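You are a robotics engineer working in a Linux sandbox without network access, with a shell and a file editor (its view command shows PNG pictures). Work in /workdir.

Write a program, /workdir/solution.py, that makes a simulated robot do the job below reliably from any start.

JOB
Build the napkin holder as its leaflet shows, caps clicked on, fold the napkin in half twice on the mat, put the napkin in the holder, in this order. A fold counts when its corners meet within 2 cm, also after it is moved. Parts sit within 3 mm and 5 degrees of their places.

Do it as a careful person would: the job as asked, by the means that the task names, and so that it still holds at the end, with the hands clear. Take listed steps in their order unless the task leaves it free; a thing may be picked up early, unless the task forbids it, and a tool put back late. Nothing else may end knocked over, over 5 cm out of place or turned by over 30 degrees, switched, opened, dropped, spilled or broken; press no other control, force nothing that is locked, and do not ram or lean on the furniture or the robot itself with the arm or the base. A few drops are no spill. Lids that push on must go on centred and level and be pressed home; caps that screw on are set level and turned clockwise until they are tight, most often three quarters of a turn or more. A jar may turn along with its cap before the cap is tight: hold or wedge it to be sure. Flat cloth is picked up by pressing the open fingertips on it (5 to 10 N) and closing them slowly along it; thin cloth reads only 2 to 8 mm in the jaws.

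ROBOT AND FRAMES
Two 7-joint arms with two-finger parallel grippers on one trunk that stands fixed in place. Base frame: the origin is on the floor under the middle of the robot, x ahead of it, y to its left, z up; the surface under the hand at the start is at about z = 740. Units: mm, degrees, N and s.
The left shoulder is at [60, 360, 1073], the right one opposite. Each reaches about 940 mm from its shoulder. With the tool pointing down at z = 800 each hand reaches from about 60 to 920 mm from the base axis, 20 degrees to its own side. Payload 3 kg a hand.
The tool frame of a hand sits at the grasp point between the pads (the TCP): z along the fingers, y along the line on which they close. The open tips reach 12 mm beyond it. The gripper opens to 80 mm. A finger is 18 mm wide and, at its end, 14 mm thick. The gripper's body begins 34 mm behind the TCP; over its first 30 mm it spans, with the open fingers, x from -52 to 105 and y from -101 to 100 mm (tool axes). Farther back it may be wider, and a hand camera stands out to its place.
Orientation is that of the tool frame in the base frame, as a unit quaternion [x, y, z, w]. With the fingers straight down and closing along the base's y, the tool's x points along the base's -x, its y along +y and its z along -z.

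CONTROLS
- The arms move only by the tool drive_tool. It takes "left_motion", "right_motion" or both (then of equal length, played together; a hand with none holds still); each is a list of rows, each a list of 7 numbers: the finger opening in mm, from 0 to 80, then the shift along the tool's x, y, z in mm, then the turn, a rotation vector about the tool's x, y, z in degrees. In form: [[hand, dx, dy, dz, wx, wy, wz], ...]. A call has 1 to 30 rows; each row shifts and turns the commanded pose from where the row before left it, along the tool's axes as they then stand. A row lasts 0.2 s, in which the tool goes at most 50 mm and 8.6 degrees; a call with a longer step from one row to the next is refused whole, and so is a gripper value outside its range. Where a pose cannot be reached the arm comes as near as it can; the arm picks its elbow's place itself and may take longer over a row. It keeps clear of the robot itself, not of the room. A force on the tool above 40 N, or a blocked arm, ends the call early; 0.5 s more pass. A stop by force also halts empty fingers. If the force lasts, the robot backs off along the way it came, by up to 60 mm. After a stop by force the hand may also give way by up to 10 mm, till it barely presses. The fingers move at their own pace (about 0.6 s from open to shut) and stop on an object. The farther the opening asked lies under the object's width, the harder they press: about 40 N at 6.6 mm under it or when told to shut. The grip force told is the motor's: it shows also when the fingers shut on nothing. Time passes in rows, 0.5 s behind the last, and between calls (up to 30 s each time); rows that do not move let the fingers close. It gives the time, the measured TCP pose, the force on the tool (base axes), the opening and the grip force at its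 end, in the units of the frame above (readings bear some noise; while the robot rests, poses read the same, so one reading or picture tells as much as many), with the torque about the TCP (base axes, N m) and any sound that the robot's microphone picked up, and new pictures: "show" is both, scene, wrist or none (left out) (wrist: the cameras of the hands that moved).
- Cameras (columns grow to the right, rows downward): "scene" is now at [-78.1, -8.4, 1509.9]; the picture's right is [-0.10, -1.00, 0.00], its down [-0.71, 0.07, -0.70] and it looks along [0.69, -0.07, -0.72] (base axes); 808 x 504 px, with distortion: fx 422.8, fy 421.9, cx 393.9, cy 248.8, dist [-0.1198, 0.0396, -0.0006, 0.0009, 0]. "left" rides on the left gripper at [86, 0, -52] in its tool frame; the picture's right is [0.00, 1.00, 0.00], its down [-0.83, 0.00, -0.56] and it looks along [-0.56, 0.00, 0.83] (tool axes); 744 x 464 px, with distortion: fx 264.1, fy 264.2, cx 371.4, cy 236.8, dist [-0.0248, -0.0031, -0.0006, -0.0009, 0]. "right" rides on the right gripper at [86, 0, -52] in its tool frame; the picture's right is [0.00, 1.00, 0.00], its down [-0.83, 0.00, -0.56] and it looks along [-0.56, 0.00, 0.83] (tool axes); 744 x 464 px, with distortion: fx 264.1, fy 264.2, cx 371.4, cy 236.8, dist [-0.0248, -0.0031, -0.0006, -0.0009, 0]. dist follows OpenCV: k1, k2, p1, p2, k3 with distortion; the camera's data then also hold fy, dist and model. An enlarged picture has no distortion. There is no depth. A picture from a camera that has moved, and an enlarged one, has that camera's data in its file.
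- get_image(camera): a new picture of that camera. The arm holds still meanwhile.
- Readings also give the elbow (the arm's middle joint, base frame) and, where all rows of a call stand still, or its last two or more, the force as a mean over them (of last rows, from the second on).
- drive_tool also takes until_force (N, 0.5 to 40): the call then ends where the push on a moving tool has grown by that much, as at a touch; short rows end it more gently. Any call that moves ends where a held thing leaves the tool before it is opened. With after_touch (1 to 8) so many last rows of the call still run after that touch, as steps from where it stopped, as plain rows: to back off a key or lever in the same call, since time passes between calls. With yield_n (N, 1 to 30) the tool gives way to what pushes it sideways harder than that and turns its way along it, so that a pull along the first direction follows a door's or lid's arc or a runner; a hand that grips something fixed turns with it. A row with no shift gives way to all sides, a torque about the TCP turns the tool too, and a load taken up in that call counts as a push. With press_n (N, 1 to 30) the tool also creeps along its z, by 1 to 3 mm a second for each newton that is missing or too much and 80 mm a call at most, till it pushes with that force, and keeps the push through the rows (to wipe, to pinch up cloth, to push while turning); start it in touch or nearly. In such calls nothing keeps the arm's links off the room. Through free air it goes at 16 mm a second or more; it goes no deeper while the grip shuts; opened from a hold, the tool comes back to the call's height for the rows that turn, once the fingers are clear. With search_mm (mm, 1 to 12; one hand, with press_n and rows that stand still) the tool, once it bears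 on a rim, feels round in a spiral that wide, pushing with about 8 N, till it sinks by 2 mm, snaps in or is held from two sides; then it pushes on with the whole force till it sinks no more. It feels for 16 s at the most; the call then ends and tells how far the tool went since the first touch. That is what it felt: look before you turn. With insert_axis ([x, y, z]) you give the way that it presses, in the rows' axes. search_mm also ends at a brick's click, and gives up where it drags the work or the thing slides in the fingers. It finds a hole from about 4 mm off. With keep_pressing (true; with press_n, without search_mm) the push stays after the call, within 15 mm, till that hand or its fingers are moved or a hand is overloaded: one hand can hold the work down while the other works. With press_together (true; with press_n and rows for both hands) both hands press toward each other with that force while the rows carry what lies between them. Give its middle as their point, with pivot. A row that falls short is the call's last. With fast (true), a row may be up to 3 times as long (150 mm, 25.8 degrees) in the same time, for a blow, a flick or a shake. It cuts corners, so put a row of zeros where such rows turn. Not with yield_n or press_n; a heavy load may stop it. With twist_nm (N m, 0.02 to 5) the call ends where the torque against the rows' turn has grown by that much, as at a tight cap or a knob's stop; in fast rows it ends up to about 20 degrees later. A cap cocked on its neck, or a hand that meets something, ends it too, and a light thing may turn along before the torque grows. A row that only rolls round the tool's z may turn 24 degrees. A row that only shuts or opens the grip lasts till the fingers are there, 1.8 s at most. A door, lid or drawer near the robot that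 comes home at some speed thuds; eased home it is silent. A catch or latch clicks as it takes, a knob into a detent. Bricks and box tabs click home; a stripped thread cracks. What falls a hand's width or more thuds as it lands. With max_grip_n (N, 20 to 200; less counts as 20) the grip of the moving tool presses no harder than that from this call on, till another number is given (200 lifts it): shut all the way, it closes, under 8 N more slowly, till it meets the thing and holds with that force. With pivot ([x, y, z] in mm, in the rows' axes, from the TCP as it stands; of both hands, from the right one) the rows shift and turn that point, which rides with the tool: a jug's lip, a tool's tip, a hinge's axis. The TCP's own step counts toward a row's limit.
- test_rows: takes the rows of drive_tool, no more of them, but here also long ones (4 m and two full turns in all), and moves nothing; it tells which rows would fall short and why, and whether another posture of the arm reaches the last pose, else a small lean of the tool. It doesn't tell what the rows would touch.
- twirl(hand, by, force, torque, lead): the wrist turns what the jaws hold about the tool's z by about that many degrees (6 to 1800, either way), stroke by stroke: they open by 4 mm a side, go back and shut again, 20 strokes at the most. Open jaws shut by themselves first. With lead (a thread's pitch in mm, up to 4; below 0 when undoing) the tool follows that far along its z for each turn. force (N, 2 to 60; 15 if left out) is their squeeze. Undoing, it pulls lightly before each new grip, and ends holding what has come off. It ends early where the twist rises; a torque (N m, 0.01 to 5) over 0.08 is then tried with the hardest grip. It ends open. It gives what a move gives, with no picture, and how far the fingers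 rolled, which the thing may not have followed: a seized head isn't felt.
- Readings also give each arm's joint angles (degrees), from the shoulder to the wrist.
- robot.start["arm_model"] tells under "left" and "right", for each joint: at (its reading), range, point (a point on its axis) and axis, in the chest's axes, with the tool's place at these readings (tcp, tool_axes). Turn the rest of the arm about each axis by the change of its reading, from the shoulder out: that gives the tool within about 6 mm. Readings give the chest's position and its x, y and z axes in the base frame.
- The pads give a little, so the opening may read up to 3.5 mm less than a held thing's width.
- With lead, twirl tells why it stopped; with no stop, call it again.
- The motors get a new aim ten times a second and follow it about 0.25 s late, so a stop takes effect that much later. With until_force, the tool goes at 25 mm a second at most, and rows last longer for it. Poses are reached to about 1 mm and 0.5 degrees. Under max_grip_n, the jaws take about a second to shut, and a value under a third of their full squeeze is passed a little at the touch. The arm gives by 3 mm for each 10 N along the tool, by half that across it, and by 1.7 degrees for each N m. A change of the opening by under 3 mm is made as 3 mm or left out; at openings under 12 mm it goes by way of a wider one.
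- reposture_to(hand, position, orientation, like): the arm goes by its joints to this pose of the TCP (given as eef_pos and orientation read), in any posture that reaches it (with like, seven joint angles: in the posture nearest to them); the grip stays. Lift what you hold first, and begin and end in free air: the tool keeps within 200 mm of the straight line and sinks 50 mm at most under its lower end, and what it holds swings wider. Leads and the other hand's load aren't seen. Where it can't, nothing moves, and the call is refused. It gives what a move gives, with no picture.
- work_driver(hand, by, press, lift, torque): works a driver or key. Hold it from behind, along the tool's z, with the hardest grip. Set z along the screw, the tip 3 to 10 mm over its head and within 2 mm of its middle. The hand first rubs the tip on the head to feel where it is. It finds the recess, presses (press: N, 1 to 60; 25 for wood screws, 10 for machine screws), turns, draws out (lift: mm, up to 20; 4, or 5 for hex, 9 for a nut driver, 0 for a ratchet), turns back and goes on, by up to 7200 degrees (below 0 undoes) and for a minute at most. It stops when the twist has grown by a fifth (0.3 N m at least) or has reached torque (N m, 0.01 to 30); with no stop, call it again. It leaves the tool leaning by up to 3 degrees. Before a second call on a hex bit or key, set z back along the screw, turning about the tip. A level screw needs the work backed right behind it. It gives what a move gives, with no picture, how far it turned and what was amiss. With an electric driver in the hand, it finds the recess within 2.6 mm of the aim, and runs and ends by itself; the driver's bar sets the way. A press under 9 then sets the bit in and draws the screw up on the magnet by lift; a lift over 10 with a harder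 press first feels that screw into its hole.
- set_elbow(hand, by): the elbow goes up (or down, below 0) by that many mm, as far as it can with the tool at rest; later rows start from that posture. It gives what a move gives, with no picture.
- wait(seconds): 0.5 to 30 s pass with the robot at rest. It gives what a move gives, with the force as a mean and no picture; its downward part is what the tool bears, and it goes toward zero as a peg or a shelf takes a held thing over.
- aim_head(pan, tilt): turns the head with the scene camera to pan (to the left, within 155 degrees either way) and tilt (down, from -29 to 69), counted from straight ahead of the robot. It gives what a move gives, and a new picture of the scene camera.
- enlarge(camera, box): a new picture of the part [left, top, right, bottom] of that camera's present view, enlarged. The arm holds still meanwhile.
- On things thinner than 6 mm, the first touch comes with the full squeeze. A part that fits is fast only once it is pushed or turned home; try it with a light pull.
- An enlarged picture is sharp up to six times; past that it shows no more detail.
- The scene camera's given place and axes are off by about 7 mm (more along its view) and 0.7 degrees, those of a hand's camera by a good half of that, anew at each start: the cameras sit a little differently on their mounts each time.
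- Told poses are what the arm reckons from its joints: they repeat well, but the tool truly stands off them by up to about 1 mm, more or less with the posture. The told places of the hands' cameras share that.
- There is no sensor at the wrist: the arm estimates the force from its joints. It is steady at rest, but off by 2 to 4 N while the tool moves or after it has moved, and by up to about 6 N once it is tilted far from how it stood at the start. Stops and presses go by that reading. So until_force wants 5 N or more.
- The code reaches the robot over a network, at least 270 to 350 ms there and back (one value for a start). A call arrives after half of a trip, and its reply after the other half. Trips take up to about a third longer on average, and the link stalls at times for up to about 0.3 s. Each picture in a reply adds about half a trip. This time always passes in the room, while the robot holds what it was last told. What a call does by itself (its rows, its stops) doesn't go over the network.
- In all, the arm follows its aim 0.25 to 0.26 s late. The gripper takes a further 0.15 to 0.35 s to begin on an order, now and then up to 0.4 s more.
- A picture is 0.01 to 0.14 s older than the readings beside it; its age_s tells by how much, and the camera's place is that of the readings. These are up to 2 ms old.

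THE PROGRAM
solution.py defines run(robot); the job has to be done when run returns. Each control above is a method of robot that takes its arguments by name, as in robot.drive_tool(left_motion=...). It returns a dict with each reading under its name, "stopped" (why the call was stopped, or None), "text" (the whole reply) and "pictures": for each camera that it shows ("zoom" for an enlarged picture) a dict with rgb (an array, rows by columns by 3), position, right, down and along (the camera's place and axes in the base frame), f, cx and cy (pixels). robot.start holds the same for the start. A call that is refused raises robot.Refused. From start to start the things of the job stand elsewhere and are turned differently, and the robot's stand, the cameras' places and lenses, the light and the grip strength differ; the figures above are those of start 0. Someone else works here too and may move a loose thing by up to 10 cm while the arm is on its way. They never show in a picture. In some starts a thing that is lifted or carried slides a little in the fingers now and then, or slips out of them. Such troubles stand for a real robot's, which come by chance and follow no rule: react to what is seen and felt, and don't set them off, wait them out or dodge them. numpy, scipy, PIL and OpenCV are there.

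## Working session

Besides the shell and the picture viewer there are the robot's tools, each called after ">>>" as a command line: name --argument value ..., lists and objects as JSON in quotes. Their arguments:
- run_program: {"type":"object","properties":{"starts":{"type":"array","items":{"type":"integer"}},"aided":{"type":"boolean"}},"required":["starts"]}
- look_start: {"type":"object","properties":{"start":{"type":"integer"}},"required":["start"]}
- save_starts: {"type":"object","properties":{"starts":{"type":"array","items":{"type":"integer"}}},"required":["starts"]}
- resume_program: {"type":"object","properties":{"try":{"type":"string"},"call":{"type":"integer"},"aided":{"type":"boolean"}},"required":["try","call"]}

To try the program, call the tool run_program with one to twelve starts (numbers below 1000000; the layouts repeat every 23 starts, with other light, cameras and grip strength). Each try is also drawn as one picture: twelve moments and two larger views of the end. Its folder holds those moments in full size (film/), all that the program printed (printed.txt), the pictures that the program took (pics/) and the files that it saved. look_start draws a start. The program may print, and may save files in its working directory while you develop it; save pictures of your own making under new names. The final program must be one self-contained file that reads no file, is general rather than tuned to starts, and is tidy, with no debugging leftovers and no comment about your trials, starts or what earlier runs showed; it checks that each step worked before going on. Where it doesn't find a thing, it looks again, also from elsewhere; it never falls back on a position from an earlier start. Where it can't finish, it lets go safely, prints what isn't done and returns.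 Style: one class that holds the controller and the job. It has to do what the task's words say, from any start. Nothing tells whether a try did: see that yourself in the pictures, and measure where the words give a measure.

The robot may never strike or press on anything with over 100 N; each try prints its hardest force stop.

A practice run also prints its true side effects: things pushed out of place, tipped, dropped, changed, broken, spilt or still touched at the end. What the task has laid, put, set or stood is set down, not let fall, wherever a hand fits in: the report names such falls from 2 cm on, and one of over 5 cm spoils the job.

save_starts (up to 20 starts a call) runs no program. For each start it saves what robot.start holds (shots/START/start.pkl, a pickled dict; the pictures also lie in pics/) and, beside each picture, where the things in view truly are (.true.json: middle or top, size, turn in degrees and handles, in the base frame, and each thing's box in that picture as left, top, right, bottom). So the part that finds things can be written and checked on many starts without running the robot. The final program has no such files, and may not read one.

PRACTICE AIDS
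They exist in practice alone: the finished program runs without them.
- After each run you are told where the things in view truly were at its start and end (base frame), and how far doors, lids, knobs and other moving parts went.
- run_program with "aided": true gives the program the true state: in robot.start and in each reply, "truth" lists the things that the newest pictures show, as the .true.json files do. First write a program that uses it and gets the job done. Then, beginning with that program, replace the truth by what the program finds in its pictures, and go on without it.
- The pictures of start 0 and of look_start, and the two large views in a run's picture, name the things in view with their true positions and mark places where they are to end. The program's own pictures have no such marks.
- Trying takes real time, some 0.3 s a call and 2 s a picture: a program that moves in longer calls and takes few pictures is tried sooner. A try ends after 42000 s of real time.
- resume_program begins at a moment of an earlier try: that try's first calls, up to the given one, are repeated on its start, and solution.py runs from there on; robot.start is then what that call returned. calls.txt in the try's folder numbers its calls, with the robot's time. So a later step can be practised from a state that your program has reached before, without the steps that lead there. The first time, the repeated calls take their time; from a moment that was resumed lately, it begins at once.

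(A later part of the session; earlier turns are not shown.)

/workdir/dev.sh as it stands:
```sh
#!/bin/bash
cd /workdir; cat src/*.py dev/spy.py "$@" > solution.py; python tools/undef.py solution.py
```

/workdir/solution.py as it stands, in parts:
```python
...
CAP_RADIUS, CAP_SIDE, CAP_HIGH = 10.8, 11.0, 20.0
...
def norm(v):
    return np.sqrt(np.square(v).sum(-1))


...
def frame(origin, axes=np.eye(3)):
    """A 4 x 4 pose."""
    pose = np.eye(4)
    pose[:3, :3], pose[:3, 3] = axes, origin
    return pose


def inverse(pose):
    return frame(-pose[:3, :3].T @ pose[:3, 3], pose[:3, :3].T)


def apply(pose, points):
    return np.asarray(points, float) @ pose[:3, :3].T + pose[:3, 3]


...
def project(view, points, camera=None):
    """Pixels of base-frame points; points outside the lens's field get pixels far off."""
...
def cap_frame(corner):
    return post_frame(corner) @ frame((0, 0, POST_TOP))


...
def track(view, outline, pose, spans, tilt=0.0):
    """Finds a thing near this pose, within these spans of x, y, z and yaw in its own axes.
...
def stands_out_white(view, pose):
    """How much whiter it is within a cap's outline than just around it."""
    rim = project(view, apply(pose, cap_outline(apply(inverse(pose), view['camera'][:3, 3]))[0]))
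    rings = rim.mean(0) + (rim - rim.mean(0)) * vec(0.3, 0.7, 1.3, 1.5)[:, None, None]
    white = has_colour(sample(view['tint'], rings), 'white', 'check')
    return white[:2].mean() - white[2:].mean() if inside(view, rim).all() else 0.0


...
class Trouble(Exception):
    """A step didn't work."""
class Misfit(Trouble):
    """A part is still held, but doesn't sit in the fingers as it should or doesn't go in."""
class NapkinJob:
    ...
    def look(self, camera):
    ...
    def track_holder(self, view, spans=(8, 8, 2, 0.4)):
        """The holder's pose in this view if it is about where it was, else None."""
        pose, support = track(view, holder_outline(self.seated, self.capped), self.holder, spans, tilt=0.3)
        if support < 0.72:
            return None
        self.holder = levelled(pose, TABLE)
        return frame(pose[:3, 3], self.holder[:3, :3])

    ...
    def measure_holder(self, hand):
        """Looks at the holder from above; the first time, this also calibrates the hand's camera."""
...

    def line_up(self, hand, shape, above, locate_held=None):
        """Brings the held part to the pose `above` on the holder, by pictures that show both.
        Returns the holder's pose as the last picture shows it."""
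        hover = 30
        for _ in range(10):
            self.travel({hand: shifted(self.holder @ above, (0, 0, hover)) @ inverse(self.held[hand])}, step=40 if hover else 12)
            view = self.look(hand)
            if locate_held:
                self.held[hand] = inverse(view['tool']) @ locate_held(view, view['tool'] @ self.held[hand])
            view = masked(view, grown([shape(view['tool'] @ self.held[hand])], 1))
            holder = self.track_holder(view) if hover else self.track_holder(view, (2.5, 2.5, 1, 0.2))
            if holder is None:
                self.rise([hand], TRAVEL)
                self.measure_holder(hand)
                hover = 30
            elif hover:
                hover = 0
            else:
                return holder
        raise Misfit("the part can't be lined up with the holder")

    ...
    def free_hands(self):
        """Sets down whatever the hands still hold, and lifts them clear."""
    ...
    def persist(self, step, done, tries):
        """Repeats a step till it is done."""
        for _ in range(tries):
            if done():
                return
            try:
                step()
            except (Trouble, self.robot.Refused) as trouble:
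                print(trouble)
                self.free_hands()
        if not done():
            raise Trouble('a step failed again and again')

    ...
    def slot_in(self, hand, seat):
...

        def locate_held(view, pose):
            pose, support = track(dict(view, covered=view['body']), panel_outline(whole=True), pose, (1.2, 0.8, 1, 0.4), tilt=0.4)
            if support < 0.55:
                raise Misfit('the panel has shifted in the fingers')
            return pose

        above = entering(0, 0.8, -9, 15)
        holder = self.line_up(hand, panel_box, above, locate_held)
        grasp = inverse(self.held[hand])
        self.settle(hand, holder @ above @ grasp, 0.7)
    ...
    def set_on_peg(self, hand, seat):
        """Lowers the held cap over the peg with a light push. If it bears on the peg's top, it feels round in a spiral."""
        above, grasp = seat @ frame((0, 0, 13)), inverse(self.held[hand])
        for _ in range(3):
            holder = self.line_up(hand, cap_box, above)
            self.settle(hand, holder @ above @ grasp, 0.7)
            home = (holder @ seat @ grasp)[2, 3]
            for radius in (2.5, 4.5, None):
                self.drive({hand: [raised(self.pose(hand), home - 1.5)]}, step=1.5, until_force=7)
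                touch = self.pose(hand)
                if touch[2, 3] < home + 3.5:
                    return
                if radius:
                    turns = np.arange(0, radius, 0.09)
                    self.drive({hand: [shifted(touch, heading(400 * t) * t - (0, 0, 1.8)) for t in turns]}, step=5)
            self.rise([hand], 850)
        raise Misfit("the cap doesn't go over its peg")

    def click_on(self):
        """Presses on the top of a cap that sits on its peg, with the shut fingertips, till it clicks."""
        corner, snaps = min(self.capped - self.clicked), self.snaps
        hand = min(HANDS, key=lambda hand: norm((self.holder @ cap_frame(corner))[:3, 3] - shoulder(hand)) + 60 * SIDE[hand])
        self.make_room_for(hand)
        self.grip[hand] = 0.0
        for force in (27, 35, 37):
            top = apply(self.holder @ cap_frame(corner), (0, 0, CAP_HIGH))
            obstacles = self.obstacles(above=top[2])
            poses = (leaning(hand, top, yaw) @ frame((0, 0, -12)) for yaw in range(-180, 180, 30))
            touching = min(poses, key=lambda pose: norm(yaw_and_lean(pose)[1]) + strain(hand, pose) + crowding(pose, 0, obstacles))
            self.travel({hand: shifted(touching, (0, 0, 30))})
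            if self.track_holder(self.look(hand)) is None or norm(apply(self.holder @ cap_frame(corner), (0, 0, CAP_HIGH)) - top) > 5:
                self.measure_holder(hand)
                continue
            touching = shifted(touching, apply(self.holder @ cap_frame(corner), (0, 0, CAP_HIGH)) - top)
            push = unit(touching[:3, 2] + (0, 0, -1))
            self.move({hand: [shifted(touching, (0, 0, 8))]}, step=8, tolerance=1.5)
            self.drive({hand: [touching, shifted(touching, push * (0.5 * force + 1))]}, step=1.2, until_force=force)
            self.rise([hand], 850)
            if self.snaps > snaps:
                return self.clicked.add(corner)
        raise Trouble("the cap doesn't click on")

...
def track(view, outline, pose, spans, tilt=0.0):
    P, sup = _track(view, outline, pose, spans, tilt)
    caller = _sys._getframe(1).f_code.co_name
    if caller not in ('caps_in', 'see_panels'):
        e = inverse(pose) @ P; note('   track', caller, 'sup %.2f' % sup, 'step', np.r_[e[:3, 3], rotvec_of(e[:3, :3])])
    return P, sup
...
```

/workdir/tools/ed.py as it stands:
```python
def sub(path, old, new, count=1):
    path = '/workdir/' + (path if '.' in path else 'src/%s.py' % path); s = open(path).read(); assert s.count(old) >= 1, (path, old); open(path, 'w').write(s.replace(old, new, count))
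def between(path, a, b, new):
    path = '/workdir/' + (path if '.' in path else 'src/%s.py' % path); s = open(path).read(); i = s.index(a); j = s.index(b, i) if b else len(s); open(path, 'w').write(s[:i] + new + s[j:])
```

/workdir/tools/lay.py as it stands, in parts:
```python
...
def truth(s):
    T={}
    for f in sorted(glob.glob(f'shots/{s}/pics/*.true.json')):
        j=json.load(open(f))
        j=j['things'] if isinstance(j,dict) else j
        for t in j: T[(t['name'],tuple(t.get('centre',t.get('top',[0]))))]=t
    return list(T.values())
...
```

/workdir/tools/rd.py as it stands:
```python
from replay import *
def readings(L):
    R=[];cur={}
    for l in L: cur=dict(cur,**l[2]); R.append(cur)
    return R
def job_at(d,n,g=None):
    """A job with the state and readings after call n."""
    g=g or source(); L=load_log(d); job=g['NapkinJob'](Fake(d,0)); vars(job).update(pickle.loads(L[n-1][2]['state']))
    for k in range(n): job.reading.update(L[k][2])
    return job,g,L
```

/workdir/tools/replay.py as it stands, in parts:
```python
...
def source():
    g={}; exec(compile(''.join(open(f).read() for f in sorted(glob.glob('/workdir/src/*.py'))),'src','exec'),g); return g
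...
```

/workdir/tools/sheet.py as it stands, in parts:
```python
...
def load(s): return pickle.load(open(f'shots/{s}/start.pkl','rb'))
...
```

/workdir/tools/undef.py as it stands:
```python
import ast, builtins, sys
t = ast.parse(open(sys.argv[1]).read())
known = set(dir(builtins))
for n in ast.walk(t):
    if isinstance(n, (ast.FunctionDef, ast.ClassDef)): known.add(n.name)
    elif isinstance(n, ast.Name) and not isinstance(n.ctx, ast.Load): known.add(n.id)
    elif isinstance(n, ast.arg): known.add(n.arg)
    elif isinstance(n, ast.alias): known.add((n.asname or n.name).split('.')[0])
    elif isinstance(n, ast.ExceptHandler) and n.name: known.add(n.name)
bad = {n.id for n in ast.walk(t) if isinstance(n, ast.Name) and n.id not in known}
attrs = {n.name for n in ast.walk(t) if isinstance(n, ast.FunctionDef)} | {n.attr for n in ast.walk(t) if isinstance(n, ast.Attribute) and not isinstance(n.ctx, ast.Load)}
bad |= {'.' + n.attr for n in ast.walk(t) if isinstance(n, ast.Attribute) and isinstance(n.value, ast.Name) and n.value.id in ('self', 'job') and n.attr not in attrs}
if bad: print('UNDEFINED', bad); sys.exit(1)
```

```bash
cd /workdir/tools; cat > e.py <<'EOF'
from ed import *
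between('30_job','        for _ in range(tries):\n            if done():',None,'''        for attempt in range(tries + 1):
            try:
                if done():
                    return
                if attempt < tries:
                    step()
            except (Trouble, self.robot.Refused) as trouble:
                print(trouble)
                self.free_hands()
        raise Trouble('a step failed again and again')
''')
sub('32_build','''        above, grasp = seat @ frame((0, 0, 13)), inverse(self.held[hand])
''','''        def locate_held(view, pose):
            found, _ = track(dict(view, covered=view['body']), cap_outline, pose, (12, 0.8, 0.5, 0))
            seen, expected = (project(view, apply(cap, (0, 0, CAP_HIGH / 2))) for cap in (found, pose))
            if norm(seen - expected) > 8:
                raise Misfit('the cap has shifted in the fingers')
            return pose

        above, grasp = seat @ frame((0, 0, 13)), inverse(self.held[hand])
''')
sub('32_build','self.line_up(hand, cap_box, above)','self.line_up(hand, cap_box, above, locate_held)')
sub('30_job','above, locate_held=None):','above, locate_held):')
sub('30_job','''            if locate_held:
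                self.held[hand] = inverse''','''            self.held[hand] = inverse''')
sub('32_build','''            if self.track_holder(self.look(hand)) is None or norm(apply(self.holder @ cap_frame(corner), (0, 0, CAP_HIGH)) - top) > 5:
                self.measure_holder(hand)
                continue
''','''            view = self.look(hand)
            if self.track_holder(view) is None or norm(apply(self.holder @ cap_frame(corner), (0, 0, CAP_HIGH)) - top) > 5:
                self.measure_holder(hand)
                continue
            cap, support = track(view, cap_outline, self.holder @ cap_frame(corner), (2.5, 2.5, 2, 0))
            if support + stands_out_white(view, cap) < 1.1:
                self.capped.remove(corner)
                raise Trouble("the cap isn't on its peg")
''')
EOF
python e.py; python - <<'EOF'
import pickle,numpy as np
A,B=pickle.load(open('capchk.pkl','rb'))
print(np.sort([abs(a[2][0]*.55+a[2][2]*.84)*2.56 for a in A])[-10:].round(1))
EOF
cd ..; ./mk.sh src/*.py; cat mk.sh; wc solution.py
```

```text
[ 4.1  4.2  4.4  5.1  5.2  6.1  7.   7.3 15.1 15.8]
#!/bin/bash
cat "$@" > /workdir/solution.py
  1979  12497 102544 solution.py
```

```bash
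cd /workdir; ./dev.sh; cat > tools/off.py <<'EOF'
from rd import *
import sys,itertools
g=source()
for d in sorted(glob.glob('/workdir/runs/%s_*'%sys.argv[1])):
    L=pickle.load(open(d+'/log.pkl','rb')); out=[]; laid=False; mat=None; Fm=(0,0)
    for n,(name,k,r,st) in enumerate(L):
        S=pickle.loads(r['state'])
        if name=='drive_tool' and st[-1]=='clamp': out.append('/'.join('%.1f'%r[h+'_width'] for h in ('left','right') if h+'_motion' in k))
        if 'lay_cloth' in st and 'set_grip' in st: laid=True
        if 'drag' in st and 'hold_still' in st: out.append('drag')
        if laid and name=='get_image' and truth(r,'napkin'):
            laid=False; t=truth(r,'napkin')[0]; Z=np.array(t['own_corners'],float); D=sorted(np.linalg.norm(a-b) for a,b in itertools.combinations(Z,2))
            if 'stow' in st: out.append('[STOW e%d t%d c%d]'%(D[-1],t['top_z']-748,np.abs(g['apply'](g['inverse'](S['holder']),Z)[:,:2]).max()))
            else: out.append('[F%d@%d e%d t%d m%d]'%(S['folds'],n,D[1] if S['folds']==1 else D[-1],t['top_z']-740,np.abs(g['apply'](g['inverse'](S['mat']),S['napkin'])[:,:2]).max()-205))
    print(d.split('start')[-1],' '.join(out))
EOF
```

```text
UNDEFINED {'main'}
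```

>>> run_program --starts '[471,472,473,474,475,476,477,478,479,480,481,482]' --aided true

```text
start 471: the program ran to its end; ended at 866 s after 401 calls; force stops 0; side effects: none; picture: runs/243_start471/film.png
truly, at the start (base frame, mm): holder middle [589.0, -79.0, 768.0], turned -74.0 degrees; snowflake panel middle [560.0, -292.0, 764.0], turned 9.0 degrees; lettered panel middle [565.0, -327.0, 764.0], turned 9.0 degrees; snowflake panel middle [571.0, -363.0, 764.0], turned 9.0 degrees; lettered panel middle [576.0, -398.0, 764.0], turned 9.0 degrees; snow cap middle [816.0, -70.0, 750.0], turned -71.0 degrees; snow cap middle [781.0, -256.0, 750.0], turned 163.0 degrees; snow cap middle [786.0, -186.0, 750.0], turned 69.0 degrees; snow cap middle [726.0, -364.0, 750.0], turned 39.0 degrees; napkin middle [720.0, 312.0, 741.0], its own corners [[541.0, 467.0, 741.0], [563.0, 135.0, 741.0], [898.0, 163.0, 741.0], [877.0, 481.0, 741.0]], 98% lying open; mat top [710.0, 260.0, 740.0], turned 90.0 degrees; holder top [589.0, -79.0, 748.0], turned 106.0 degrees; panel rest middle [568.0, -345.0, 748.0], turned -81.0 degrees; long snowflake arm middle [585.0, -472.0, 746.0], turned -3.0 degrees; long snowflake arm middle [585.0, -538.0, 746.0], turned 1.0 degrees
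truly, at the end (base frame, mm): holder middle [588.0, -85.0, 768.0], turned -74.0 degrees; snowflake panel middle [619.0, -191.0, 768.0], turned 16.0 degrees; lettered panel middle [483.0, -117.0, 768.0], turned 106.0 degrees; snowflake panel middle [557.0, 20.0, 768.0], turned 16.0 degrees; lettered panel middle [694.0, -54.0, 768.0], turned 106.0 degrees; snow cap middle [725.0, -160.0, 798.0], turned 67.0 degrees; snow cap middle [514.0, -222.0, 798.0], turned -177.0 degrees; snow cap middle [452.0, -11.0, 799.0], turned 89.0 degrees; snow cap middle [663.0, 51.0, 798.0], turned 68.0 degrees; napkin middle [589.0, -83.0, 750.0], its own corners [[645.0, 16.0, 752.0], [641.0, 15.0, 749.0], [644.0, 16.0, 750.0], [644.0, 14.0, 751.0]], 26% lying open; mat top [710.0, 260.0, 740.0], turned 90.0 degrees; holder top [588.0, -85.0, 748.0], turned 106.0 degrees; star ornament pack middle [550.0, 760.0, 778.0], turned -90.0 degrees; long snowflake arm middle [585.0, -670.0, 746.0], turned 3.0 degrees; snowflake ornament pack middle [650.0, 760.0, 778.0], turned -84.0 degrees; long snowflake arm middle [585.0, -604.0, 746.0], turned -2.0 degrees
the ridge doesn't hold all the layers
Done.
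calls 401 time 866

start 472: the program ran to its end; ended at 702 s after 337 calls; force stops 0; side effects: none; picture: runs/243_start472/film.png
truly, at the start (base frame, mm): holder middle [615.0, -286.0, 768.0], turned 86.0 degrees; snowflake panel middle [530.0, -482.0, 764.0], turned -18.0 degrees; lettered panel middle [519.0, -516.0, 764.0], turned -18.0 degrees; snowflake panel middle [508.0, -550.0, 764.0], turned -18.0 degrees; lettered panel middle [497.0, -584.0, 764.0], turned -18.0 degrees; snow cap middle [782.0, -181.0, 750.0], turned -86.0 degrees; snow cap middle [780.0, -229.0, 750.0], turned -61.0 degrees; snow cap middle [799.0, -310.0, 750.0], turned -96.0 degrees; snow cap middle [797.0, -432.0, 750.0], turned 54.0 degrees; napkin middle [750.0, 98.0, 741.0], its own corners [[564.0, 245.0, 741.0], [601.0, -86.0, 741.0], [935.0, -42.0, 741.0], [899.0, 274.0, 741.0]], 98% lying open; mat top [710.0, 60.0, 740.0], turned 90.0 degrees; holder top [615.0, -286.0, 748.0], turned -94.0 degrees; panel rest middle [514.0, -533.0, 748.0], turned -108.0 degrees; long snowflake arm middle [585.0, -672.0, 746.0], turned -3.0 degrees; long snowflake arm middle [585.0, -738.0, 746.0], turned 1.0 degrees
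truly, at the end (base frame, mm): holder middle [612.0, -290.0, 768.0], turned 86.0 degrees; snowflake panel middle [605.0, -400.0, 768.0], turned -4.0 degrees; lettered panel middle [502.0, -282.0, 768.0], turned 86.0 degrees; snowflake panel middle [619.0, -180.0, 768.0], turned -4.0 degrees; lettered panel middle [722.0, -297.0, 768.0], turned 86.0 degrees; snow cap middle [509.0, -173.0, 798.0], turned -86.0 degrees; snow cap middle [495.0, -393.0, 798.0], turned -11.0 degrees; snow cap middle [729.0, -187.0, 798.0], turned -90.0 degrees; snow cap middle [715.0, -407.0, 798.0], turned 33.0 degrees; napkin middle [609.0, -286.0, 751.0], its own corners [[675.0, -194.0, 749.0], [691.0, -212.0, 749.0], [696.0, -214.0, 749.0], [695.0, -216.0, 750.0]], 28% lying open; mat top [710.0, 60.0, 740.0], turned 90.0 degrees; holder top [612.0, -290.0, 748.0], turned -94.0 degrees; long snowflake arm middle [585.0, -672.0, 746.0], turned -3.0 degrees; long snowflake arm middle [585.0, -738.0, 746.0], turned 1.0 degrees; star ornament pack middle [550.0, 560.0, 778.0], turned -90.0 degrees; long snowflake arm middle [585.0, -804.0, 746.0], turned -2.0 degrees
Done.
calls 337 time 702

start 473: the program ran to its end; ended at 717 s after 324 calls; force stops 0; side effects: none; picture: runs/243_start473/film.png
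truly, at the start (base frame, mm): holder middle [584.0, -102.0, 768.0], turned 94.0 degrees; snowflake panel middle [618.0, -285.0, 764.0], turned -1.0 degrees; lettered panel middle [617.0, -321.0, 764.0], turned -1.0 degrees; snowflake panel middle [617.0, -357.0, 764.0], turned -1.0 degrees; lettered panel middle [616.0, -393.0, 764.0], turned -1.0 degrees; snow cap middle [786.0, -245.0, 750.0], turned 57.0 degrees; snow cap middle [756.0, -46.0, 750.0], turned -103.0 degrees; snow cap middle [773.0, -317.0, 750.0], turned -164.0 degrees; snow cap middle [794.0, -91.0, 750.0], turned -114.0 degrees; napkin middle [742.0, 318.0, 741.0], its own corners [[548.0, 453.0, 741.0], [605.0, 124.0, 741.0], [935.0, 189.0, 741.0], [879.0, 503.0, 741.0]], 98% lying open; mat top [710.0, 260.0, 740.0], turned 90.0 degrees; holder top [584.0, -102.0, 748.0], turned -86.0 degrees; panel rest middle [617.0, -339.0, 748.0], turned -91.0 degrees; long snowflake arm middle [585.0, -472.0, 746.0], turned -3.0 degrees; long snowflake arm middle [735.0, -472.0, 746.0], turned 3.0 degrees; long snowflake arm middle [585.0, -538.0, 746.0], turned 1.0 degrees
truly, at the end (base frame, mm): holder middle [582.0, -113.0, 768.0], turned 96.0 degrees; snowflake panel middle [571.0, -3.0, 768.0], turned 6.0 degrees; lettered panel middle [692.0, -101.0, 768.0], turned 96.0 degrees; snowflake panel middle [594.0, -222.0, 768.0], turned 6.0 degrees; lettered panel middle [472.0, -124.0, 768.0], turned 96.0 degrees; snow cap middle [462.0, -15.0, 798.0], turned 90.0 degrees; snow cap middle [681.0, 8.0, 798.0], turned -74.0 degrees; snow cap middle [484.0, -234.0, 798.0], turned -143.0 degrees; snow cap middle [703.0, -211.0, 798.0], turned 84.0 degrees; napkin middle [577.0, -114.0, 750.0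], its own corners [[651.0, -25.0, 751.0], [645.0, -29.0, 749.0], [649.0, -27.0, 750.0], [650.0, -29.0, 750.0]], 26% lying open; mat top [710.0, 260.0, 740.0], turned 90.0 degrees; holder top [582.0, -113.0, 748.0], turned -84.0 degrees; star ornament pack middle [550.0, 760.0, 778.0], turned -90.0 degrees; long snowflake arm middle [585.0, -670.0, 746.0], turned 3.0 degrees; snowflake ornament pack middle [650.0, 760.0, 778.0], turned -84.0 degrees; long snowflake arm middle [585.0, -604.0, 746.0], turned -2.0 degrees
Done.
calls 324 time 717

start 474: the program ran to its end; ended at 796 s after 377 calls; force stops 0; side effects: none; picture: runs/243_start474/film.png
truly, at the start (base frame, mm): holder middle [559.0, -82.0, 768.0], turned -89.0 degrees; snowflake panel middle [642.0, -272.0, 764.0], turned -12.0 degrees; lettered panel middle [635.0, -307.0, 764.0], turned -12.0 degrees; snowflake panel middle [627.0, -343.0, 764.0], turned -12.0 degrees; lettered panel middle [620.0, -378.0, 764.0], turned -12.0 degrees; snow cap middle [728.0, -23.0, 750.0], turned -96.0 degrees; snow cap middle [792.0, -44.0, 750.0], turned 73.0 degrees; snow cap middle [817.0, -157.0, 750.0], turned -86.0 degrees; snow cap middle [785.0, -285.0, 750.0], turned -114.0 degrees; napkin middle [763.0, 321.0, 741.0], its own corners [[564.0, 449.0, 741.0], [633.0, 123.0, 741.0], [961.0, 199.0, 741.0], [894.0, 511.0, 741.0]], 98% lying open; mat top [710.0, 260.0, 740.0], turned 90.0 degrees; holder top [559.0, -82.0, 748.0], turned 91.0 degrees; panel rest middle [631.0, -325.0, 748.0], turned -102.0 degrees; long snowflake arm middle [585.0, -472.0, 746.0], turned -3.0 degrees; long snowflake arm middle [735.0, -472.0, 746.0], turned 3.0 degrees; long snowflake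 arm middle [585.0, -538.0, 746.0], turned 1.0 degrees
truly, at the end (base frame, mm): holder middle [554.0, -89.0, 768.0], turned -89.0 degrees; snowflake panel middle [552.0, 21.0, 768.0], turned 1.0 degrees; lettered panel middle [664.0, -87.0, 768.0], turned 91.0 degrees; snowflake panel middle [555.0, -199.0, 768.0], turned 1.0 degrees; lettered panel middle [444.0, -90.0, 768.0], turned 91.0 degrees; snow cap middle [445.0, -200.0, 798.0], turned -89.0 degrees; snow cap middle [662.0, 22.0, 799.0], turned 59.0 degrees; snow cap middle [665.0, -198.0, 799.0], turned -76.0 degrees; snow cap middle [442.0, 19.0, 799.0], turned -90.0 degrees; napkin middle [555.0, -88.0, 750.0], its own corners [[634.0, -6.0, 752.0], [630.0, -8.0, 749.0], [633.0, -6.0, 750.0], [632.0, -8.0, 751.0]], 24% lying open; mat top [710.0, 260.0, 740.0], turned 90.0 degrees; holder top [554.0, -89.0, 748.0], turned 91.0 degrees; star ornament pack middle [550.0, 760.0, 778.0], turned -90.0 degrees; long snowflake arm middle [585.0, -670.0, 746.0], turned 3.0 degrees; long snowflake arm middle [585.0, -604.0, 746.0], turned -2.0 degrees; snowflake ornament pack middle [650.0, 760.0, 778.0], turned -84.0 degrees
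a move was stopped: stopped in row 4 (right hand): the held thing left the tool; the commanded pose is now the measured one
the cap isn't where it was
the ridge doesn't hold all the layers
Done.
calls 377 time 796

start 475: the program ran to its end; ended at 817 s after 346 calls; force stops 0; side effects: none; picture: runs/243_start475/film.png
truly, at the start (base frame, mm): holder middle [563.0, 23.0, 768.0], turned -88.0 degrees; snowflake panel middle [621.0, -145.0, 764.0], turned 1.0 degrees; lettered panel middle [622.0, -181.0, 764.0], turned 1.0 degrees; snowflake panel middle [622.0, -217.0, 764.0], turned 1.0 degrees; lettered panel middle [623.0, -253.0, 764.0], turned 1.0 degrees; snow cap middle [749.0, 15.0, 750.0], turned -96.0 degrees; snow cap middle [811.0, 28.0, 750.0], turned -123.0 degrees; snow cap middle [764.0, -142.0, 750.0], turned -39.0 degrees; snow cap middle [761.0, -87.0, 750.0], turned -137.0 degrees; napkin middle [671.0, 390.0, 741.0], its own corners [[451.0, 476.0, 741.0], [582.0, 170.0, 741.0], [889.0, 309.0, 741.0], [762.0, 601.0, 741.0]], 98% lying open; mat top [710.0, 360.0, 740.0], turned 90.0 degrees; holder top [563.0, 23.0, 748.0], turned 92.0 degrees; panel rest middle [622.0, -199.0, 748.0], turned -89.0 degrees; long snowflake arm middle [585.0, -372.0, 746.0], turned -3.0 degrees; long snowflake arm middle [585.0, -438.0, 746.0], turned 1.0 degrees; long snowflake arm middle [735.0, -372.0, 746.0], turned 3.0 degrees
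truly, at the end (base frame, mm): holder middle [558.0, 15.0, 768.0], turned -87.0 degrees; snowflake panel middle [552.0, 125.0, 768.0], turned 3.0 degrees; lettered panel middle [668.0, 20.0, 768.0], turned 93.0 degrees; snowflake panel middle [563.0, -95.0, 768.0], turned 2.0 degrees; lettered panel middle [448.0, 10.0, 768.0], turned 93.0 degrees; snow cap middle [672.0, -90.0, 798.0], turned -72.0 degrees; snow cap middle [662.0, 130.0, 799.0], turned -122.0 degrees; snow cap middle [453.0, -99.0, 799.0], turned -30.0 degrees; snow cap middle [443.0, 120.0, 798.0], turned 142.0 degrees; napkin middle [559.0, 17.0, 750.0], its own corners [[637.0, 102.0, 752.0], [634.0, 98.0, 749.0], [636.0, 99.0, 750.0], [636.0, 97.0, 751.0]], 27% lying open; mat top [710.0, 360.0, 740.0], turned 90.0 degrees; holder top [558.0, 15.0, 748.0], turned 93.0 degrees; star ornament pack middle [550.0, 860.0, 778.0], turned -90.0 degrees; long snowflake arm middle [585.0, -570.0, 746.0], turned 3.0 degrees; snowflake ornament pack middle [650.0, 860.0, 778.0], turned -84.0 degrees; long snowflake arm middle [585.0, -504.0, 746.0], turned -2.0 degrees
Done.
calls 346 time 816

start 476: the program ran to its end; ended at 1223 s after 559 calls; force stops 0; side effects: none; picture: runs/243_start476/film.png
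truly, at the start (base frame, mm): holder middle [540.0, -81.0, 768.0], turned 171.0 degrees; snowflake panel middle [627.0, -296.0, 764.0], turned 10.0 degrees; lettered panel middle [633.0, -331.0, 764.0], turned 10.0 degrees; snowflake panel middle [640.0, -367.0, 764.0], turned 10.0 degrees; lettered panel middle [646.0, -402.0, 764.0], turned 10.0 degrees; snow cap middle [715.0, -80.0, 750.0], turned -77.0 degrees; snow cap middle [758.0, -163.0, 750.0], turned 77.0 degrees; snow cap middle [793.0, -223.0, 750.0], turned 113.0 degrees; snow cap middle [794.0, -319.0, 750.0], turned -55.0 degrees; napkin middle [746.0, 309.0, 741.0], its own corners [[571.0, 468.0, 741.0], [585.0, 135.0, 741.0], [920.0, 155.0, 741.0], [907.0, 474.0, 741.0]], 97% lying open; mat top [710.0, 260.0, 740.0], turned 90.0 degrees; holder top [540.0, -81.0, 748.0], turned -9.0 degrees; panel rest middle [637.0, -349.0, 748.0], turned -80.0 degrees; long snowflake arm middle [585.0, -472.0, 746.0], turned -3.0 degrees; long snowflake arm middle [585.0, -538.0, 746.0], turned 1.0 degrees
truly, at the end (base frame, mm): holder middle [537.0, -81.0, 768.0], turned 171.0 degrees; snowflake panel middle [428.0, -63.0, 768.0], turned 81.0 degrees; lettered panel middle [519.0, -189.0, 768.0], turned -9.0 degrees; snowflake panel middle [645.0, -97.0, 768.0], turned 81.0 degrees; lettered panel middle [553.0, 28.0, 768.0], turned 171.0 degrees; snow cap middle [445.0, 45.0, 798.0], turned -26.0 degrees; snow cap middle [662.0, 11.0, 798.0], turned 87.0 degrees; snow cap middle [411.0, -172.0, 798.0], turned 140.0 degrees; snow cap middle [628.0, -206.0, 798.0], turned -35.0 degrees; napkin middle [538.0, -78.0, 750.0], its own corners [[630.0, -9.0, 751.0], [627.0, -12.0, 749.0], [628.0, -12.0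, 750.0], [627.0, -11.0, 750.0]], 26% lying open; mat top [710.0, 260.0, 740.0], turned 90.0 degrees; holder top [537.0, -81.0, 748.0], turned -9.0 degrees; star ornament pack middle [550.0, 760.0, 778.0], turned -90.0 degrees; long snowflake arm middle [585.0, -670.0, 746.0], turned 3.0 degrees; long snowflake arm middle [585.0, -604.0, 746.0], turned -2.0 degrees; snowflake ornament pack middle [650.0, 760.0, 778.0], turned -84.0 degrees
a move was stopped: stopped in row 2 (right hand): the held thing left the tool; the commanded pose is now the measured one
a move was stopped: stopped in row 6 (right hand): the held thing left the tool; the commanded pose is now the measured one
a move was stopped: stopped in row 14 (right hand): the held thing left the tool; the commanded pose is now the measured one
the jaws missed the part
the white panel isn't where it was
Done.
calls 559 time 1223

start 477: the program ran to its end; ended at 808 s after 373 calls; force stops 0; side effects: none; picture: runs/243_start477/film.png
truly, at the start (base frame, mm): holder middle [563.0, -137.0, 768.0], turned -103.0 degrees; snowflake panel middle [566.0, -339.0, 764.0], turned 1.0 degrees; lettered panel middle [566.0, -375.0, 764.0], turned 1.0 degrees; snowflake panel middle [567.0, -411.0, 764.0], turned 1.0 degrees; lettered panel middle [568.0, -447.0, 764.0], turned 1.0 degrees; snow cap middle [796.0, -26.0, 750.0], turned -103.0 degrees; snow cap middle [748.0, -106.0, 750.0], turned 128.0 degrees; snow cap middle [752.0, -238.0, 750.0], turned -106.0 degrees; snow cap middle [717.0, -315.0, 750.0], turned -76.0 degrees; napkin middle [715.0, 263.0, 741.0], its own corners [[525.0, 403.0, 741.0], [572.0, 73.0, 741.0], [905.0, 128.0, 741.0], [858.0, 444.0, 741.0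]], 98% lying open; mat top [710.0, 210.0, 740.0], turned 90.0 degrees; holder top [563.0, -137.0, 748.0], turned 77.0 degrees; panel rest middle [567.0, -393.0, 748.0], turned -89.0 degrees; long snowflake arm middle [585.0, -522.0, 746.0], turned -3.0 degrees; long snowflake arm middle [585.0, -588.0, 746.0], turned 1.0 degrees
truly, at the end (base frame, mm): holder middle [561.0, -147.0, 768.0], turned -102.0 degrees; snowflake panel middle [537.0, -255.0, 768.0], turned -12.0 degrees; lettered panel middle [453.0, -124.0, 768.0], turned 78.0 degrees; snowflake panel middle [584.0, -39.0, 768.0], turned -12.0 degrees; lettered panel middle [669.0, -170.0, 768.0], turned 78.0 degrees; snow cap middle [692.0, -63.0, 798.0], turned -63.0 degrees; snow cap middle [477.0, -16.0, 798.0], turned 168.0 degrees; snow cap middle [430.0, -231.0, 798.0], turned 133.0 degrees; snow cap middle [645.0, -278.0, 798.0], turned -76.0 degrees; napkin middle [563.0, -147.0, 750.0], its own corners [[660.0, -85.0, 751.0], [656.0, -84.0, 749.0], [657.0, -86.0, 749.0], [656.0, -89.0, 750.0]], 26% lying open; mat top [710.0, 210.0, 740.0], turned 90.0 degrees; holder top [561.0, -147.0, 748.0], turned 78.0 degrees; star ornament pack middle [550.0, 710.0, 778.0], turned -90.0 degrees; long snowflake arm middle [585.0, -720.0, 746.0], turned 3.0 degrees; long snowflake arm middle [585.0, -654.0, 746.0], turned -2.0 degrees; snowflake ornament pack middle [650.0, 710.0, 778.0], turned -84.0 degrees
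the ridge doesn't hold all the layers
Done.
calls 373 time 808

start 478: the program ran to its end; ended at 734 s after 329 calls; force stops 0; side effects: none; picture: runs/243_start478/film.png
truly, at the start (base frame, mm): holder middle [610.0, -100.0, 768.0], turned -88.0 degrees; snowflake panel middle [564.0, -292.0, 764.0], turned 3.0 degrees; lettered panel middle [566.0, -328.0, 764.0], turned 3.0 degrees; snowflake panel middle [568.0, -364.0, 764.0], turned 3.0 degrees; lettered panel middle [570.0, -400.0, 764.0], turned 3.0 degrees; snow cap middle [768.0, -99.0, 750.0], turned -75.0 degrees; snow cap middle [806.0, -148.0, 750.0], turned -164.0 degrees; snow cap middle [722.0, -349.0, 750.0], turned -90.0 degrees; snow cap middle [786.0, -252.0, 750.0], turned -52.0 degrees; napkin middle [680.0, 281.0, 741.0], its own corners [[533.0, 466.0, 741.0], [493.0, 135.0, 741.0], [828.0, 101.0, 741.0], [865.0, 418.0, 741.0]], 98% lying open; mat top [710.0, 260.0, 740.0], turned 90.0 degrees; holder top [610.0, -100.0, 748.0], turned 92.0 degrees; panel rest middle [567.0, -346.0, 748.0], turned -87.0 degrees; long snowflake arm middle [585.0, -472.0, 746.0], turned -3.0 degrees; long snowflake arm middle [585.0, -538.0, 746.0], turned 1.0 degrees; long snowflake arm middle [735.0, -472.0, 746.0], turned 3.0 degrees
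truly, at the end (base frame, mm): holder middle [607.0, -107.0, 768.0], turned -88.0 degrees; snowflake panel middle [603.0, 3.0, 768.0], turned 2.0 degrees; lettered panel middle [718.0, -103.0, 768.0], turned 92.0 degrees; snowflake panel middle [612.0, -217.0, 768.0], turned 2.0 degrees; lettered panel middle [498.0, -111.0, 768.0], turned 92.0 degrees; snow cap middle [493.0, -1.0, 798.0], turned -34.0 degrees; snow cap middle [713.0, 7.0, 799.0], turned -134.0 degrees; snow cap middle [722.0, -212.0, 798.0], turned -93.0 degrees; snow cap middle [502.0, -221.0, 798.0], turned -42.0 degrees; napkin middle [608.0, -105.0, 750.0], its own corners [[687.0, -20.0, 751.0], [682.0, -22.0, 749.0], [685.0, -22.0, 749.0], [685.0, -26.0, 750.0]], 26% lying open; mat top [710.0, 260.0, 740.0], turned 90.0 degrees; holder top [607.0, -107.0, 748.0], turned 92.0 degrees; star ornament pack middle [550.0, 760.0, 778.0], turned -90.0 degrees; long snowflake arm middle [585.0, -670.0, 746.0], turned 3.0 degrees; long snowflake arm middle [585.0, -604.0, 746.0], turned -2.0 degrees; snowflake ornament pack middle [650.0, 760.0, 778.0], turned -84.0 degrees
the jaws missed the part
the jaws don't hold the napkin
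Done.
calls 329 time 734

start 479: the program ran to its end; ended at 2622 s after 1256 calls; force stops 0; side effects: none; picture: runs/243_start479/film.png
truly, at the start (base frame, mm): holder middle [596.0, -92.0, 768.0], turned -87.0 degrees; snowflake panel middle [583.0, -257.0, 764.0], turned 0.0 degrees; lettered panel middle [583.0, -293.0, 764.0], turned 0.0 degrees; snowflake panel middle [583.0, -329.0, 764.0], turned 0.0 degrees; lettered panel middle [583.0, -365.0, 764.0], turned 0.0 degrees; snow cap middle [809.0, 44.0, 750.0], turned -147.0 degrees; snow cap middle [781.0, -103.0, 750.0], turned -62.0 degrees; snow cap middle [737.0, -302.0, 750.0], turned 151.0 degrees; snow cap middle [791.0, -216.0, 750.0], turned 111.0 degrees; napkin middle [683.0, 305.0, 741.0], its own corners [[492.0, 444.0, 741.0], [542.0, 115.0, 741.0], [873.0, 171.0, 741.0], [825.0, 487.0, 741.0]], 98% lying open; mat top [710.0, 260.0, 740.0], turned 90.0 degrees; holder top [596.0, -92.0, 748.0], turned 93.0 degrees; panel rest middle [583.0, -311.0, 748.0], turned -90.0 degrees; long snowflake arm middle [585.0, -472.0, 746.0], turned -3.0 degrees; long snowflake arm middle [735.0, -472.0, 746.0], turned 3.0 degrees; napkin holder leaflet middle [944.0, -165.0, 873.0], turned -90.0 degrees
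truly, at the end (base frame, mm): holder middle [601.0, -113.0, 768.0], turned -91.0 degrees; snowflake panel middle [598.0, -223.0, 768.0], turned -1.0 degrees; lettered panel middle [711.0, -115.0, 768.0], turned 89.0 degrees; snowflake panel middle [602.0, -3.0, 768.0], turned -1.0 degrees; lettered panel middle [490.0, -111.0, 768.0], turned 89.0 degrees; snow cap middle [712.0, -5.0, 799.0], turned -157.0 degrees; snow cap middle [708.0, -225.0, 799.0], turned -53.0 degrees; snow cap middle [493.0, -2.0, 799.0], turned -170.0 degrees; snow cap middle [489.0, -222.0, 799.0], turned 148.0 degrees; napkin middle [627.0, 173.0, 743.0], its own corners [[708.0, 240.0, 741.0], [735.0, 226.0, 741.0], [737.0, 222.0, 741.0], [728.0, 200.0, 743.0]], 28% lying open; mat top [710.0, 260.0, 740.0], turned 90.0 degrees; holder top [601.0, -113.0, 748.0], turned 89.0 degrees; star ornament pack middle [550.0, 760.0, 778.0], turned -90.0 degrees; long snowflake arm middle [585.0, -670.0, 746.0], turned 3.0 degrees; long snowflake arm middle [585.0, -604.0, 746.0], turned -2.0 degrees; snowflake ornament pack middle [650.0, 760.0, 778.0], turned -84.0 degrees
the jaws missed the part
the blue panel isn't where it was
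the blue panel isn't where it was
the panel doesn't go into its slots
no blue panel is found
no blue panel is found
a move was stopped: stopped in row 4 (right hand): the held thing left the tool; the commanded pose is now the measured one
no blue panel is found
no blue panel is found
the jaws missed the part
the ridge doesn't hold all the layers
the ridge doesn't hold all the layers
the ridge doesn't hold all the layers
the ridge doesn't hold all the layers
the ridge doesn't hold all the layers
the ridge doesn't hold all the layers
the ridge doesn't hold all the layers
the jaws don't hold all the layers
the jaws don't hold all the layers
the jaws don't hold all the layers
the jaws don't hold all the layers
a step failed again and again
Not done: 1 napkin to lay in the holder.
calls 1256 time 2621

start 480: the program ran to its end; ended at 850 s after 380 calls; force stops 0; side effects: none; picture: runs/243_start480/film.png
truly, at the start (base frame, mm): holder middle [583.0, -13.0, 768.0], turned -89.0 degrees; snowflake panel middle [632.0, -189.0, 764.0], turned -1.0 degrees; lettered panel middle [632.0, -225.0, 764.0], turned -1.0 degrees; snowflake panel middle [631.0, -261.0, 764.0], turned -1.0 degrees; lettered panel middle [631.0, -297.0, 764.0], turned -1.0 degrees; snow cap middle [798.0, -161.0, 750.0], turned -34.0 degrees; snow cap middle [748.0, 87.0, 750.0], turned -34.0 degrees; snow cap middle [804.0, -2.0, 750.0], turned -66.0 degrees; snow cap middle [756.0, -131.0, 750.0], turned -89.0 degrees; napkin middle [740.0, 376.0, 741.0], its own corners [[532.0, 490.0, 741.0], [624.0, 170.0, 741.0], [946.0, 269.0, 741.0], [858.0, 574.0, 741.0]], 98% lying open; mat top [710.0, 360.0, 740.0], turned 90.0 degrees; holder top [583.0, -13.0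, 748.0], turned 91.0 degrees; panel rest middle [632.0, -243.0, 748.0], turned -91.0 degrees; long snowflake arm middle [585.0, -372.0, 746.0], turned -3.0 degrees; long snowflake arm middle [735.0, -372.0, 746.0], turned 3.0 degrees; long snowflake arm middle [585.0, -438.0, 746.0], turned 1.0 degrees
truly, at the end (base frame, mm): holder middle [580.0, -18.0, 768.0], turned -89.0 degrees; snowflake panel middle [578.0, 92.0, 768.0], turned 1.0 degrees; lettered panel middle [690.0, -17.0, 768.0], turned 91.0 degrees; snowflake panel middle [581.0, -128.0, 768.0], turned 1.0 degrees; lettered panel middle [469.0, -19.0, 768.0], turned 91.0 degrees; snow cap middle [688.0, 93.0, 798.0], turned -15.0 degrees; snow cap middle [469.0, 91.0, 799.0], turned -88.0 degrees; snow cap middle [471.0, -129.0, 798.0], turned 134.0 degrees; snow cap middle [691.0, -127.0, 799.0], turned -50.0 degrees; napkin middle [627.0, 274.0, 742.0], its own corners [[714.0, 339.0, 741.0], [735.0, 309.0, 741.0], [740.0, 304.0, 741.0], [735.0, 300.0, 742.0]], 28% lying open; mat top [710.0, 360.0, 740.0], turned 90.0 degrees; holder top [580.0, -18.0, 748.0], turned 91.0 degrees; star ornament pack middle [550.0, 860.0, 778.0], turned -90.0 degrees; long snowflake arm middle [585.0, -570.0, 746.0], turned 3.0 degrees; snowflake ornament pack middle [650.0, 860.0, 778.0], turned -84.0 degrees; long snowflake arm middle [585.0, -504.0, 746.0], turned -2.0 degrees
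a move was stopped: stopped in row 4 (right hand): the held thing left the tool; the commanded pose is now the measured one
the jaws don't hold all the layers
the jaws don't hold all the layers
the hands can't get at the crease
the hands can't get at the crease
a step failed again and again
Not done: 1 napkin to lay in the holder.
calls 380 time 850

start 481: the program ran to its end; ended at 708 s after 327 calls; force stops 0; side effects: none; picture: runs/243_start481/film.png
truly, at the start (base frame, mm): holder middle [543.0, -66.0, 768.0], turned 1.0 degrees; snowflake panel middle [558.0, -259.0, 764.0], turned 3.0 degrees; lettered panel middle [560.0, -295.0, 764.0], turned 3.0 degrees; snowflake panel middle [561.0, -331.0, 764.0], turned 3.0 degrees; lettered panel middle [563.0, -367.0, 764.0], turned 3.0 degrees; snow cap middle [708.0, -292.0, 750.0], turned -33.0 degrees; snow cap middle [763.0, -139.0, 750.0], turned 83.0 degrees; snow cap middle [693.0, -234.0, 750.0], turned -83.0 degrees; snow cap middle [739.0, -215.0, 750.0], turned 70.0 degrees; napkin middle [691.0, 334.0, 741.0], its own corners [[564.0, 533.0, 741.0], [490.0, 208.0, 741.0], [820.0, 140.0, 741.0], [889.0, 451.0, 741.0]], 98% lying open; mat top [710.0, 260.0, 740.0], turned 90.0 degrees; holder top [543.0, -66.0, 748.0], turned -179.0 degrees; panel rest middle [560.0, -313.0, 748.0], turned -87.0 degrees; long snowflake arm middle [585.0, -472.0, 746.0], turned -3.0 degrees; long snowflake arm middle [585.0, -538.0, 746.0], turned 1.0 degrees; long snowflake arm middle [735.0, -472.0, 746.0], turned 3.0 degrees
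truly, at the end (base frame, mm): holder middle [539.0, -71.0, 768.0], turned 0.0 degrees; snowflake panel middle [649.0, -71.0, 768.0], turned 90.0 degrees; lettered panel middle [539.0, -181.0, 768.0], turned 0.0 degrees; snowflake panel middle [429.0, -71.0, 768.0], turned 90.0 degrees; lettered panel middle [538.0, 39.0, 768.0], turned 0.0 degrees; snow cap middle [648.0, 39.0, 798.0], turned -2.0 degrees; snow cap middle [428.0, 39.0, 798.0], turned 113.0 degrees; snow cap middle [429.0, -181.0, 798.0], turned -34.0 degrees; snow cap middle [649.0, -181.0, 798.0], turned 81.0 degrees; napkin middle [540.0, -68.0, 750.0], its own corners [[622.0, 13.0, 752.0], [615.0, 11.0, 749.0], [619.0, 12.0, 750.0], [618.0, 11.0, 751.0]], 26% lying open; mat top [710.0, 260.0, 740.0], turned 90.0 degrees; holder top [539.0, -71.0, 748.0], turned -180.0 degrees; star ornament pack middle [550.0, 760.0, 778.0], turned -90.0 degrees; long snowflake arm middle [585.0, -670.0, 746.0], turned 3.0 degrees; long snowflake arm middle [585.0, -604.0, 746.0], turned -2.0 degrees; snowflake ornament pack middle [650.0, 760.0, 778.0], turned -84.0 degrees
Done.
calls 327 time 708

start 482: the program ran to its end; ended at 859 s after 400 calls; force stops 0; side effects: none; picture: runs/243_start482/film.png
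truly, at the start (base frame, mm): holder middle [552.0, 14.0, 768.0], turned -90.0 degrees; snowflake panel middle [624.0, -185.0, 764.0], turned 7.0 degrees; lettered panel middle [628.0, -221.0, 764.0], turned 7.0 degrees; snowflake panel middle [632.0, -257.0, 764.0], turned 7.0 degrees; lettered panel middle [637.0, -292.0, 764.0], turned 7.0 degrees; snow cap middle [754.0, 8.0, 750.0], turned -136.0 degrees; snow cap middle [736.0, -58.0, 750.0], turned 61.0 degrees; snow cap middle [788.0, -141.0, 750.0], turned -112.0 degrees; snow cap middle [807.0, -232.0, 750.0], turned 27.0 degrees; napkin middle [719.0, 405.0, 741.0], its own corners [[491.0, 471.0, 741.0], [652.0, 180.0, 741.0], [943.0, 346.0, 741.0], [791.0, 623.0, 741.0]], 98% lying open; mat top [710.0, 360.0, 740.0], turned 90.0 degrees; holder top [552.0, 14.0, 748.0], turned 90.0 degrees; panel rest middle [630.0, -239.0, 748.0], turned -83.0 degrees; long snowflake arm middle [585.0, -372.0, 746.0], turned -3.0 degrees; long snowflake arm middle [735.0, -372.0, 746.0], turned 3.0 degrees; long snowflake arm middle [585.0, -438.0, 746.0], turned 1.0 degrees
truly, at the end (base frame, mm): holder middle [550.0, 9.0, 768.0], turned -89.0 degrees; snowflake panel middle [548.0, 119.0, 768.0], turned 1.0 degrees; lettered panel middle [660.0, 11.0, 768.0], turned 91.0 degrees; snowflake panel middle [553.0, -101.0, 768.0], turned 1.0 degrees; lettered panel middle [440.0, 7.0, 768.0], turned 91.0 degrees; snow cap middle [438.0, 117.0, 799.0], turned 14.0 degrees; snow cap middle [442.0, -103.0, 798.0], turned 92.0 degrees; snow cap middle [658.0, 121.0, 798.0], turned -94.0 degrees; snow cap middle [662.0, -99.0, 798.0], turned 47.0 degrees; napkin middle [551.0, 8.0, 750.0], its own corners [[631.0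, 90.0, 751.0], [626.0, 90.0, 749.0], [630.0, 89.0, 749.0], [629.0, 87.0, 750.0]], 27% lying open; mat top [710.0, 360.0, 740.0], turned 90.0 degrees; holder top [550.0, 9.0, 748.0], turned 91.0 degrees; star ornament pack middle [550.0, 860.0, 778.0], turned -90.0 degrees; long snowflake arm middle [585.0, -570.0, 746.0], turned 3.0 degrees; snowflake ornament pack middle [650.0, 860.0, 778.0], turned -84.0 degrees; long snowflake arm middle [585.0, -504.0, 746.0], turned -2.0 degrees
a move was stopped: stopped in row 4 (right hand): the held thing left the tool; the commanded pose is now the measured one
no panel can be brought to its slots
no panel can be brought to its slots
no panel can be brought to its slots
no panel can be brought to its slots
no panel can be brought to its slots
no panel can be brought to its slots
a move was stopped: stopped in row 4 (right hand): the held thing left the tool; the commanded pose is now the measured one
Done.
calls 400 time 859
```

```bash
cd /workdir/tools; python off.py 243
```

```text
471 drag drag drag [F1@254 e7 t9 m10] drag drag 4.5 1.7/4.8 drag 4.2 4.5/3.9 [F2@366 e9 t16 m-6] 4.8/4.5 [STOW e5 t14 c83]
472 drag [F1@245 e7 t12 m-9] drag 2.2 4.2/2.5 [F2@298 e9 t15 m-11] 4.2/3.2 4.2/2.5 [STOW e29 t18 c98]
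473 drag [F1@238 e7 t9 m-9] drag 3.9 4.7/4.3 [F2@291 e8 t17 m-5] 4.7/4.3 [STOW e7 t16 c80]
474 drag [F1@245 e6 t6 m0] drag 2.4 3.6/2.4 4.0 4.4/2.4 [F2@340 e9 t17 m-8] 4.0/4.0 [STOW e5 t15 c81]
475 drag [F1@251 e8 t11 m9] drag 4.3 5.6/4.7 [F2@308 e8 t16 m2] 5.3/4.3 [STOW e5 t14 c83]
476 drag [F1@467 e7 t9 m-10] drag 3.8 4.6/3.8 [F2@523 e7 t17 m-5] 4.6/3.8 [STOW e4 t15 c85]
477 drag [F1@237 e6 t10 m-9] drag 2.2 3.5/2.4 drag 2.2 4.1/3.4 [F2@337 e8 t17 m-5] 4.3/2.4 [STOW e5 t14 c83]
478 [F1@240 e9 t16 m-3] drag 4.0 4.4/4.2 [F2@294 e10 t17 m-5] 4.4/4.0 [STOW e6 t16 c83]
479 drag [F1@763 e7 t10 m-9] drag 2.4 1.9/3.8 drag 2.4 12.2/2.4 drag 3.5 11.9/2.4 drag 2.4 11.9/3.8 drag 2.4 11.9/2.4 drag 2.4 11.9/2.4 drag 2.4 2.4/2.7 drag 2.4 3.8/2.4 [F2@1146 e28 t29 m-6] 3.2/3.2 2.4/2.4 2.2/3.2 2.4/3.0 2.4/3.0 2.4/2.4 2.4/1.9 2.4/4.6 2.4/2.4 2.4/2.4 2.4/2.4 2.4/2.2
480 drag [F1@251 e7 t11 m10] drag 4.0 4.0/4.0 [F2@308 e18 t19 m-6] 3.6/4.2 10.7/2.5 3.1/3.8 2.3/4.0 2.3/2.3 4.0/2.1
481 drag [F1@235 e6 t7 m0] drag 3.5 4.5/3.5 [F2@291 e8 t15 m-5] 4.5/4.0 [STOW e7 t14 c83]
482 drag [F1@303 e7 t10 m0] drag 4.0 5.3/4.0 [F2@361 e7 t16 m-6] 5.1/4.0 [STOW e5 t14 c82]
```

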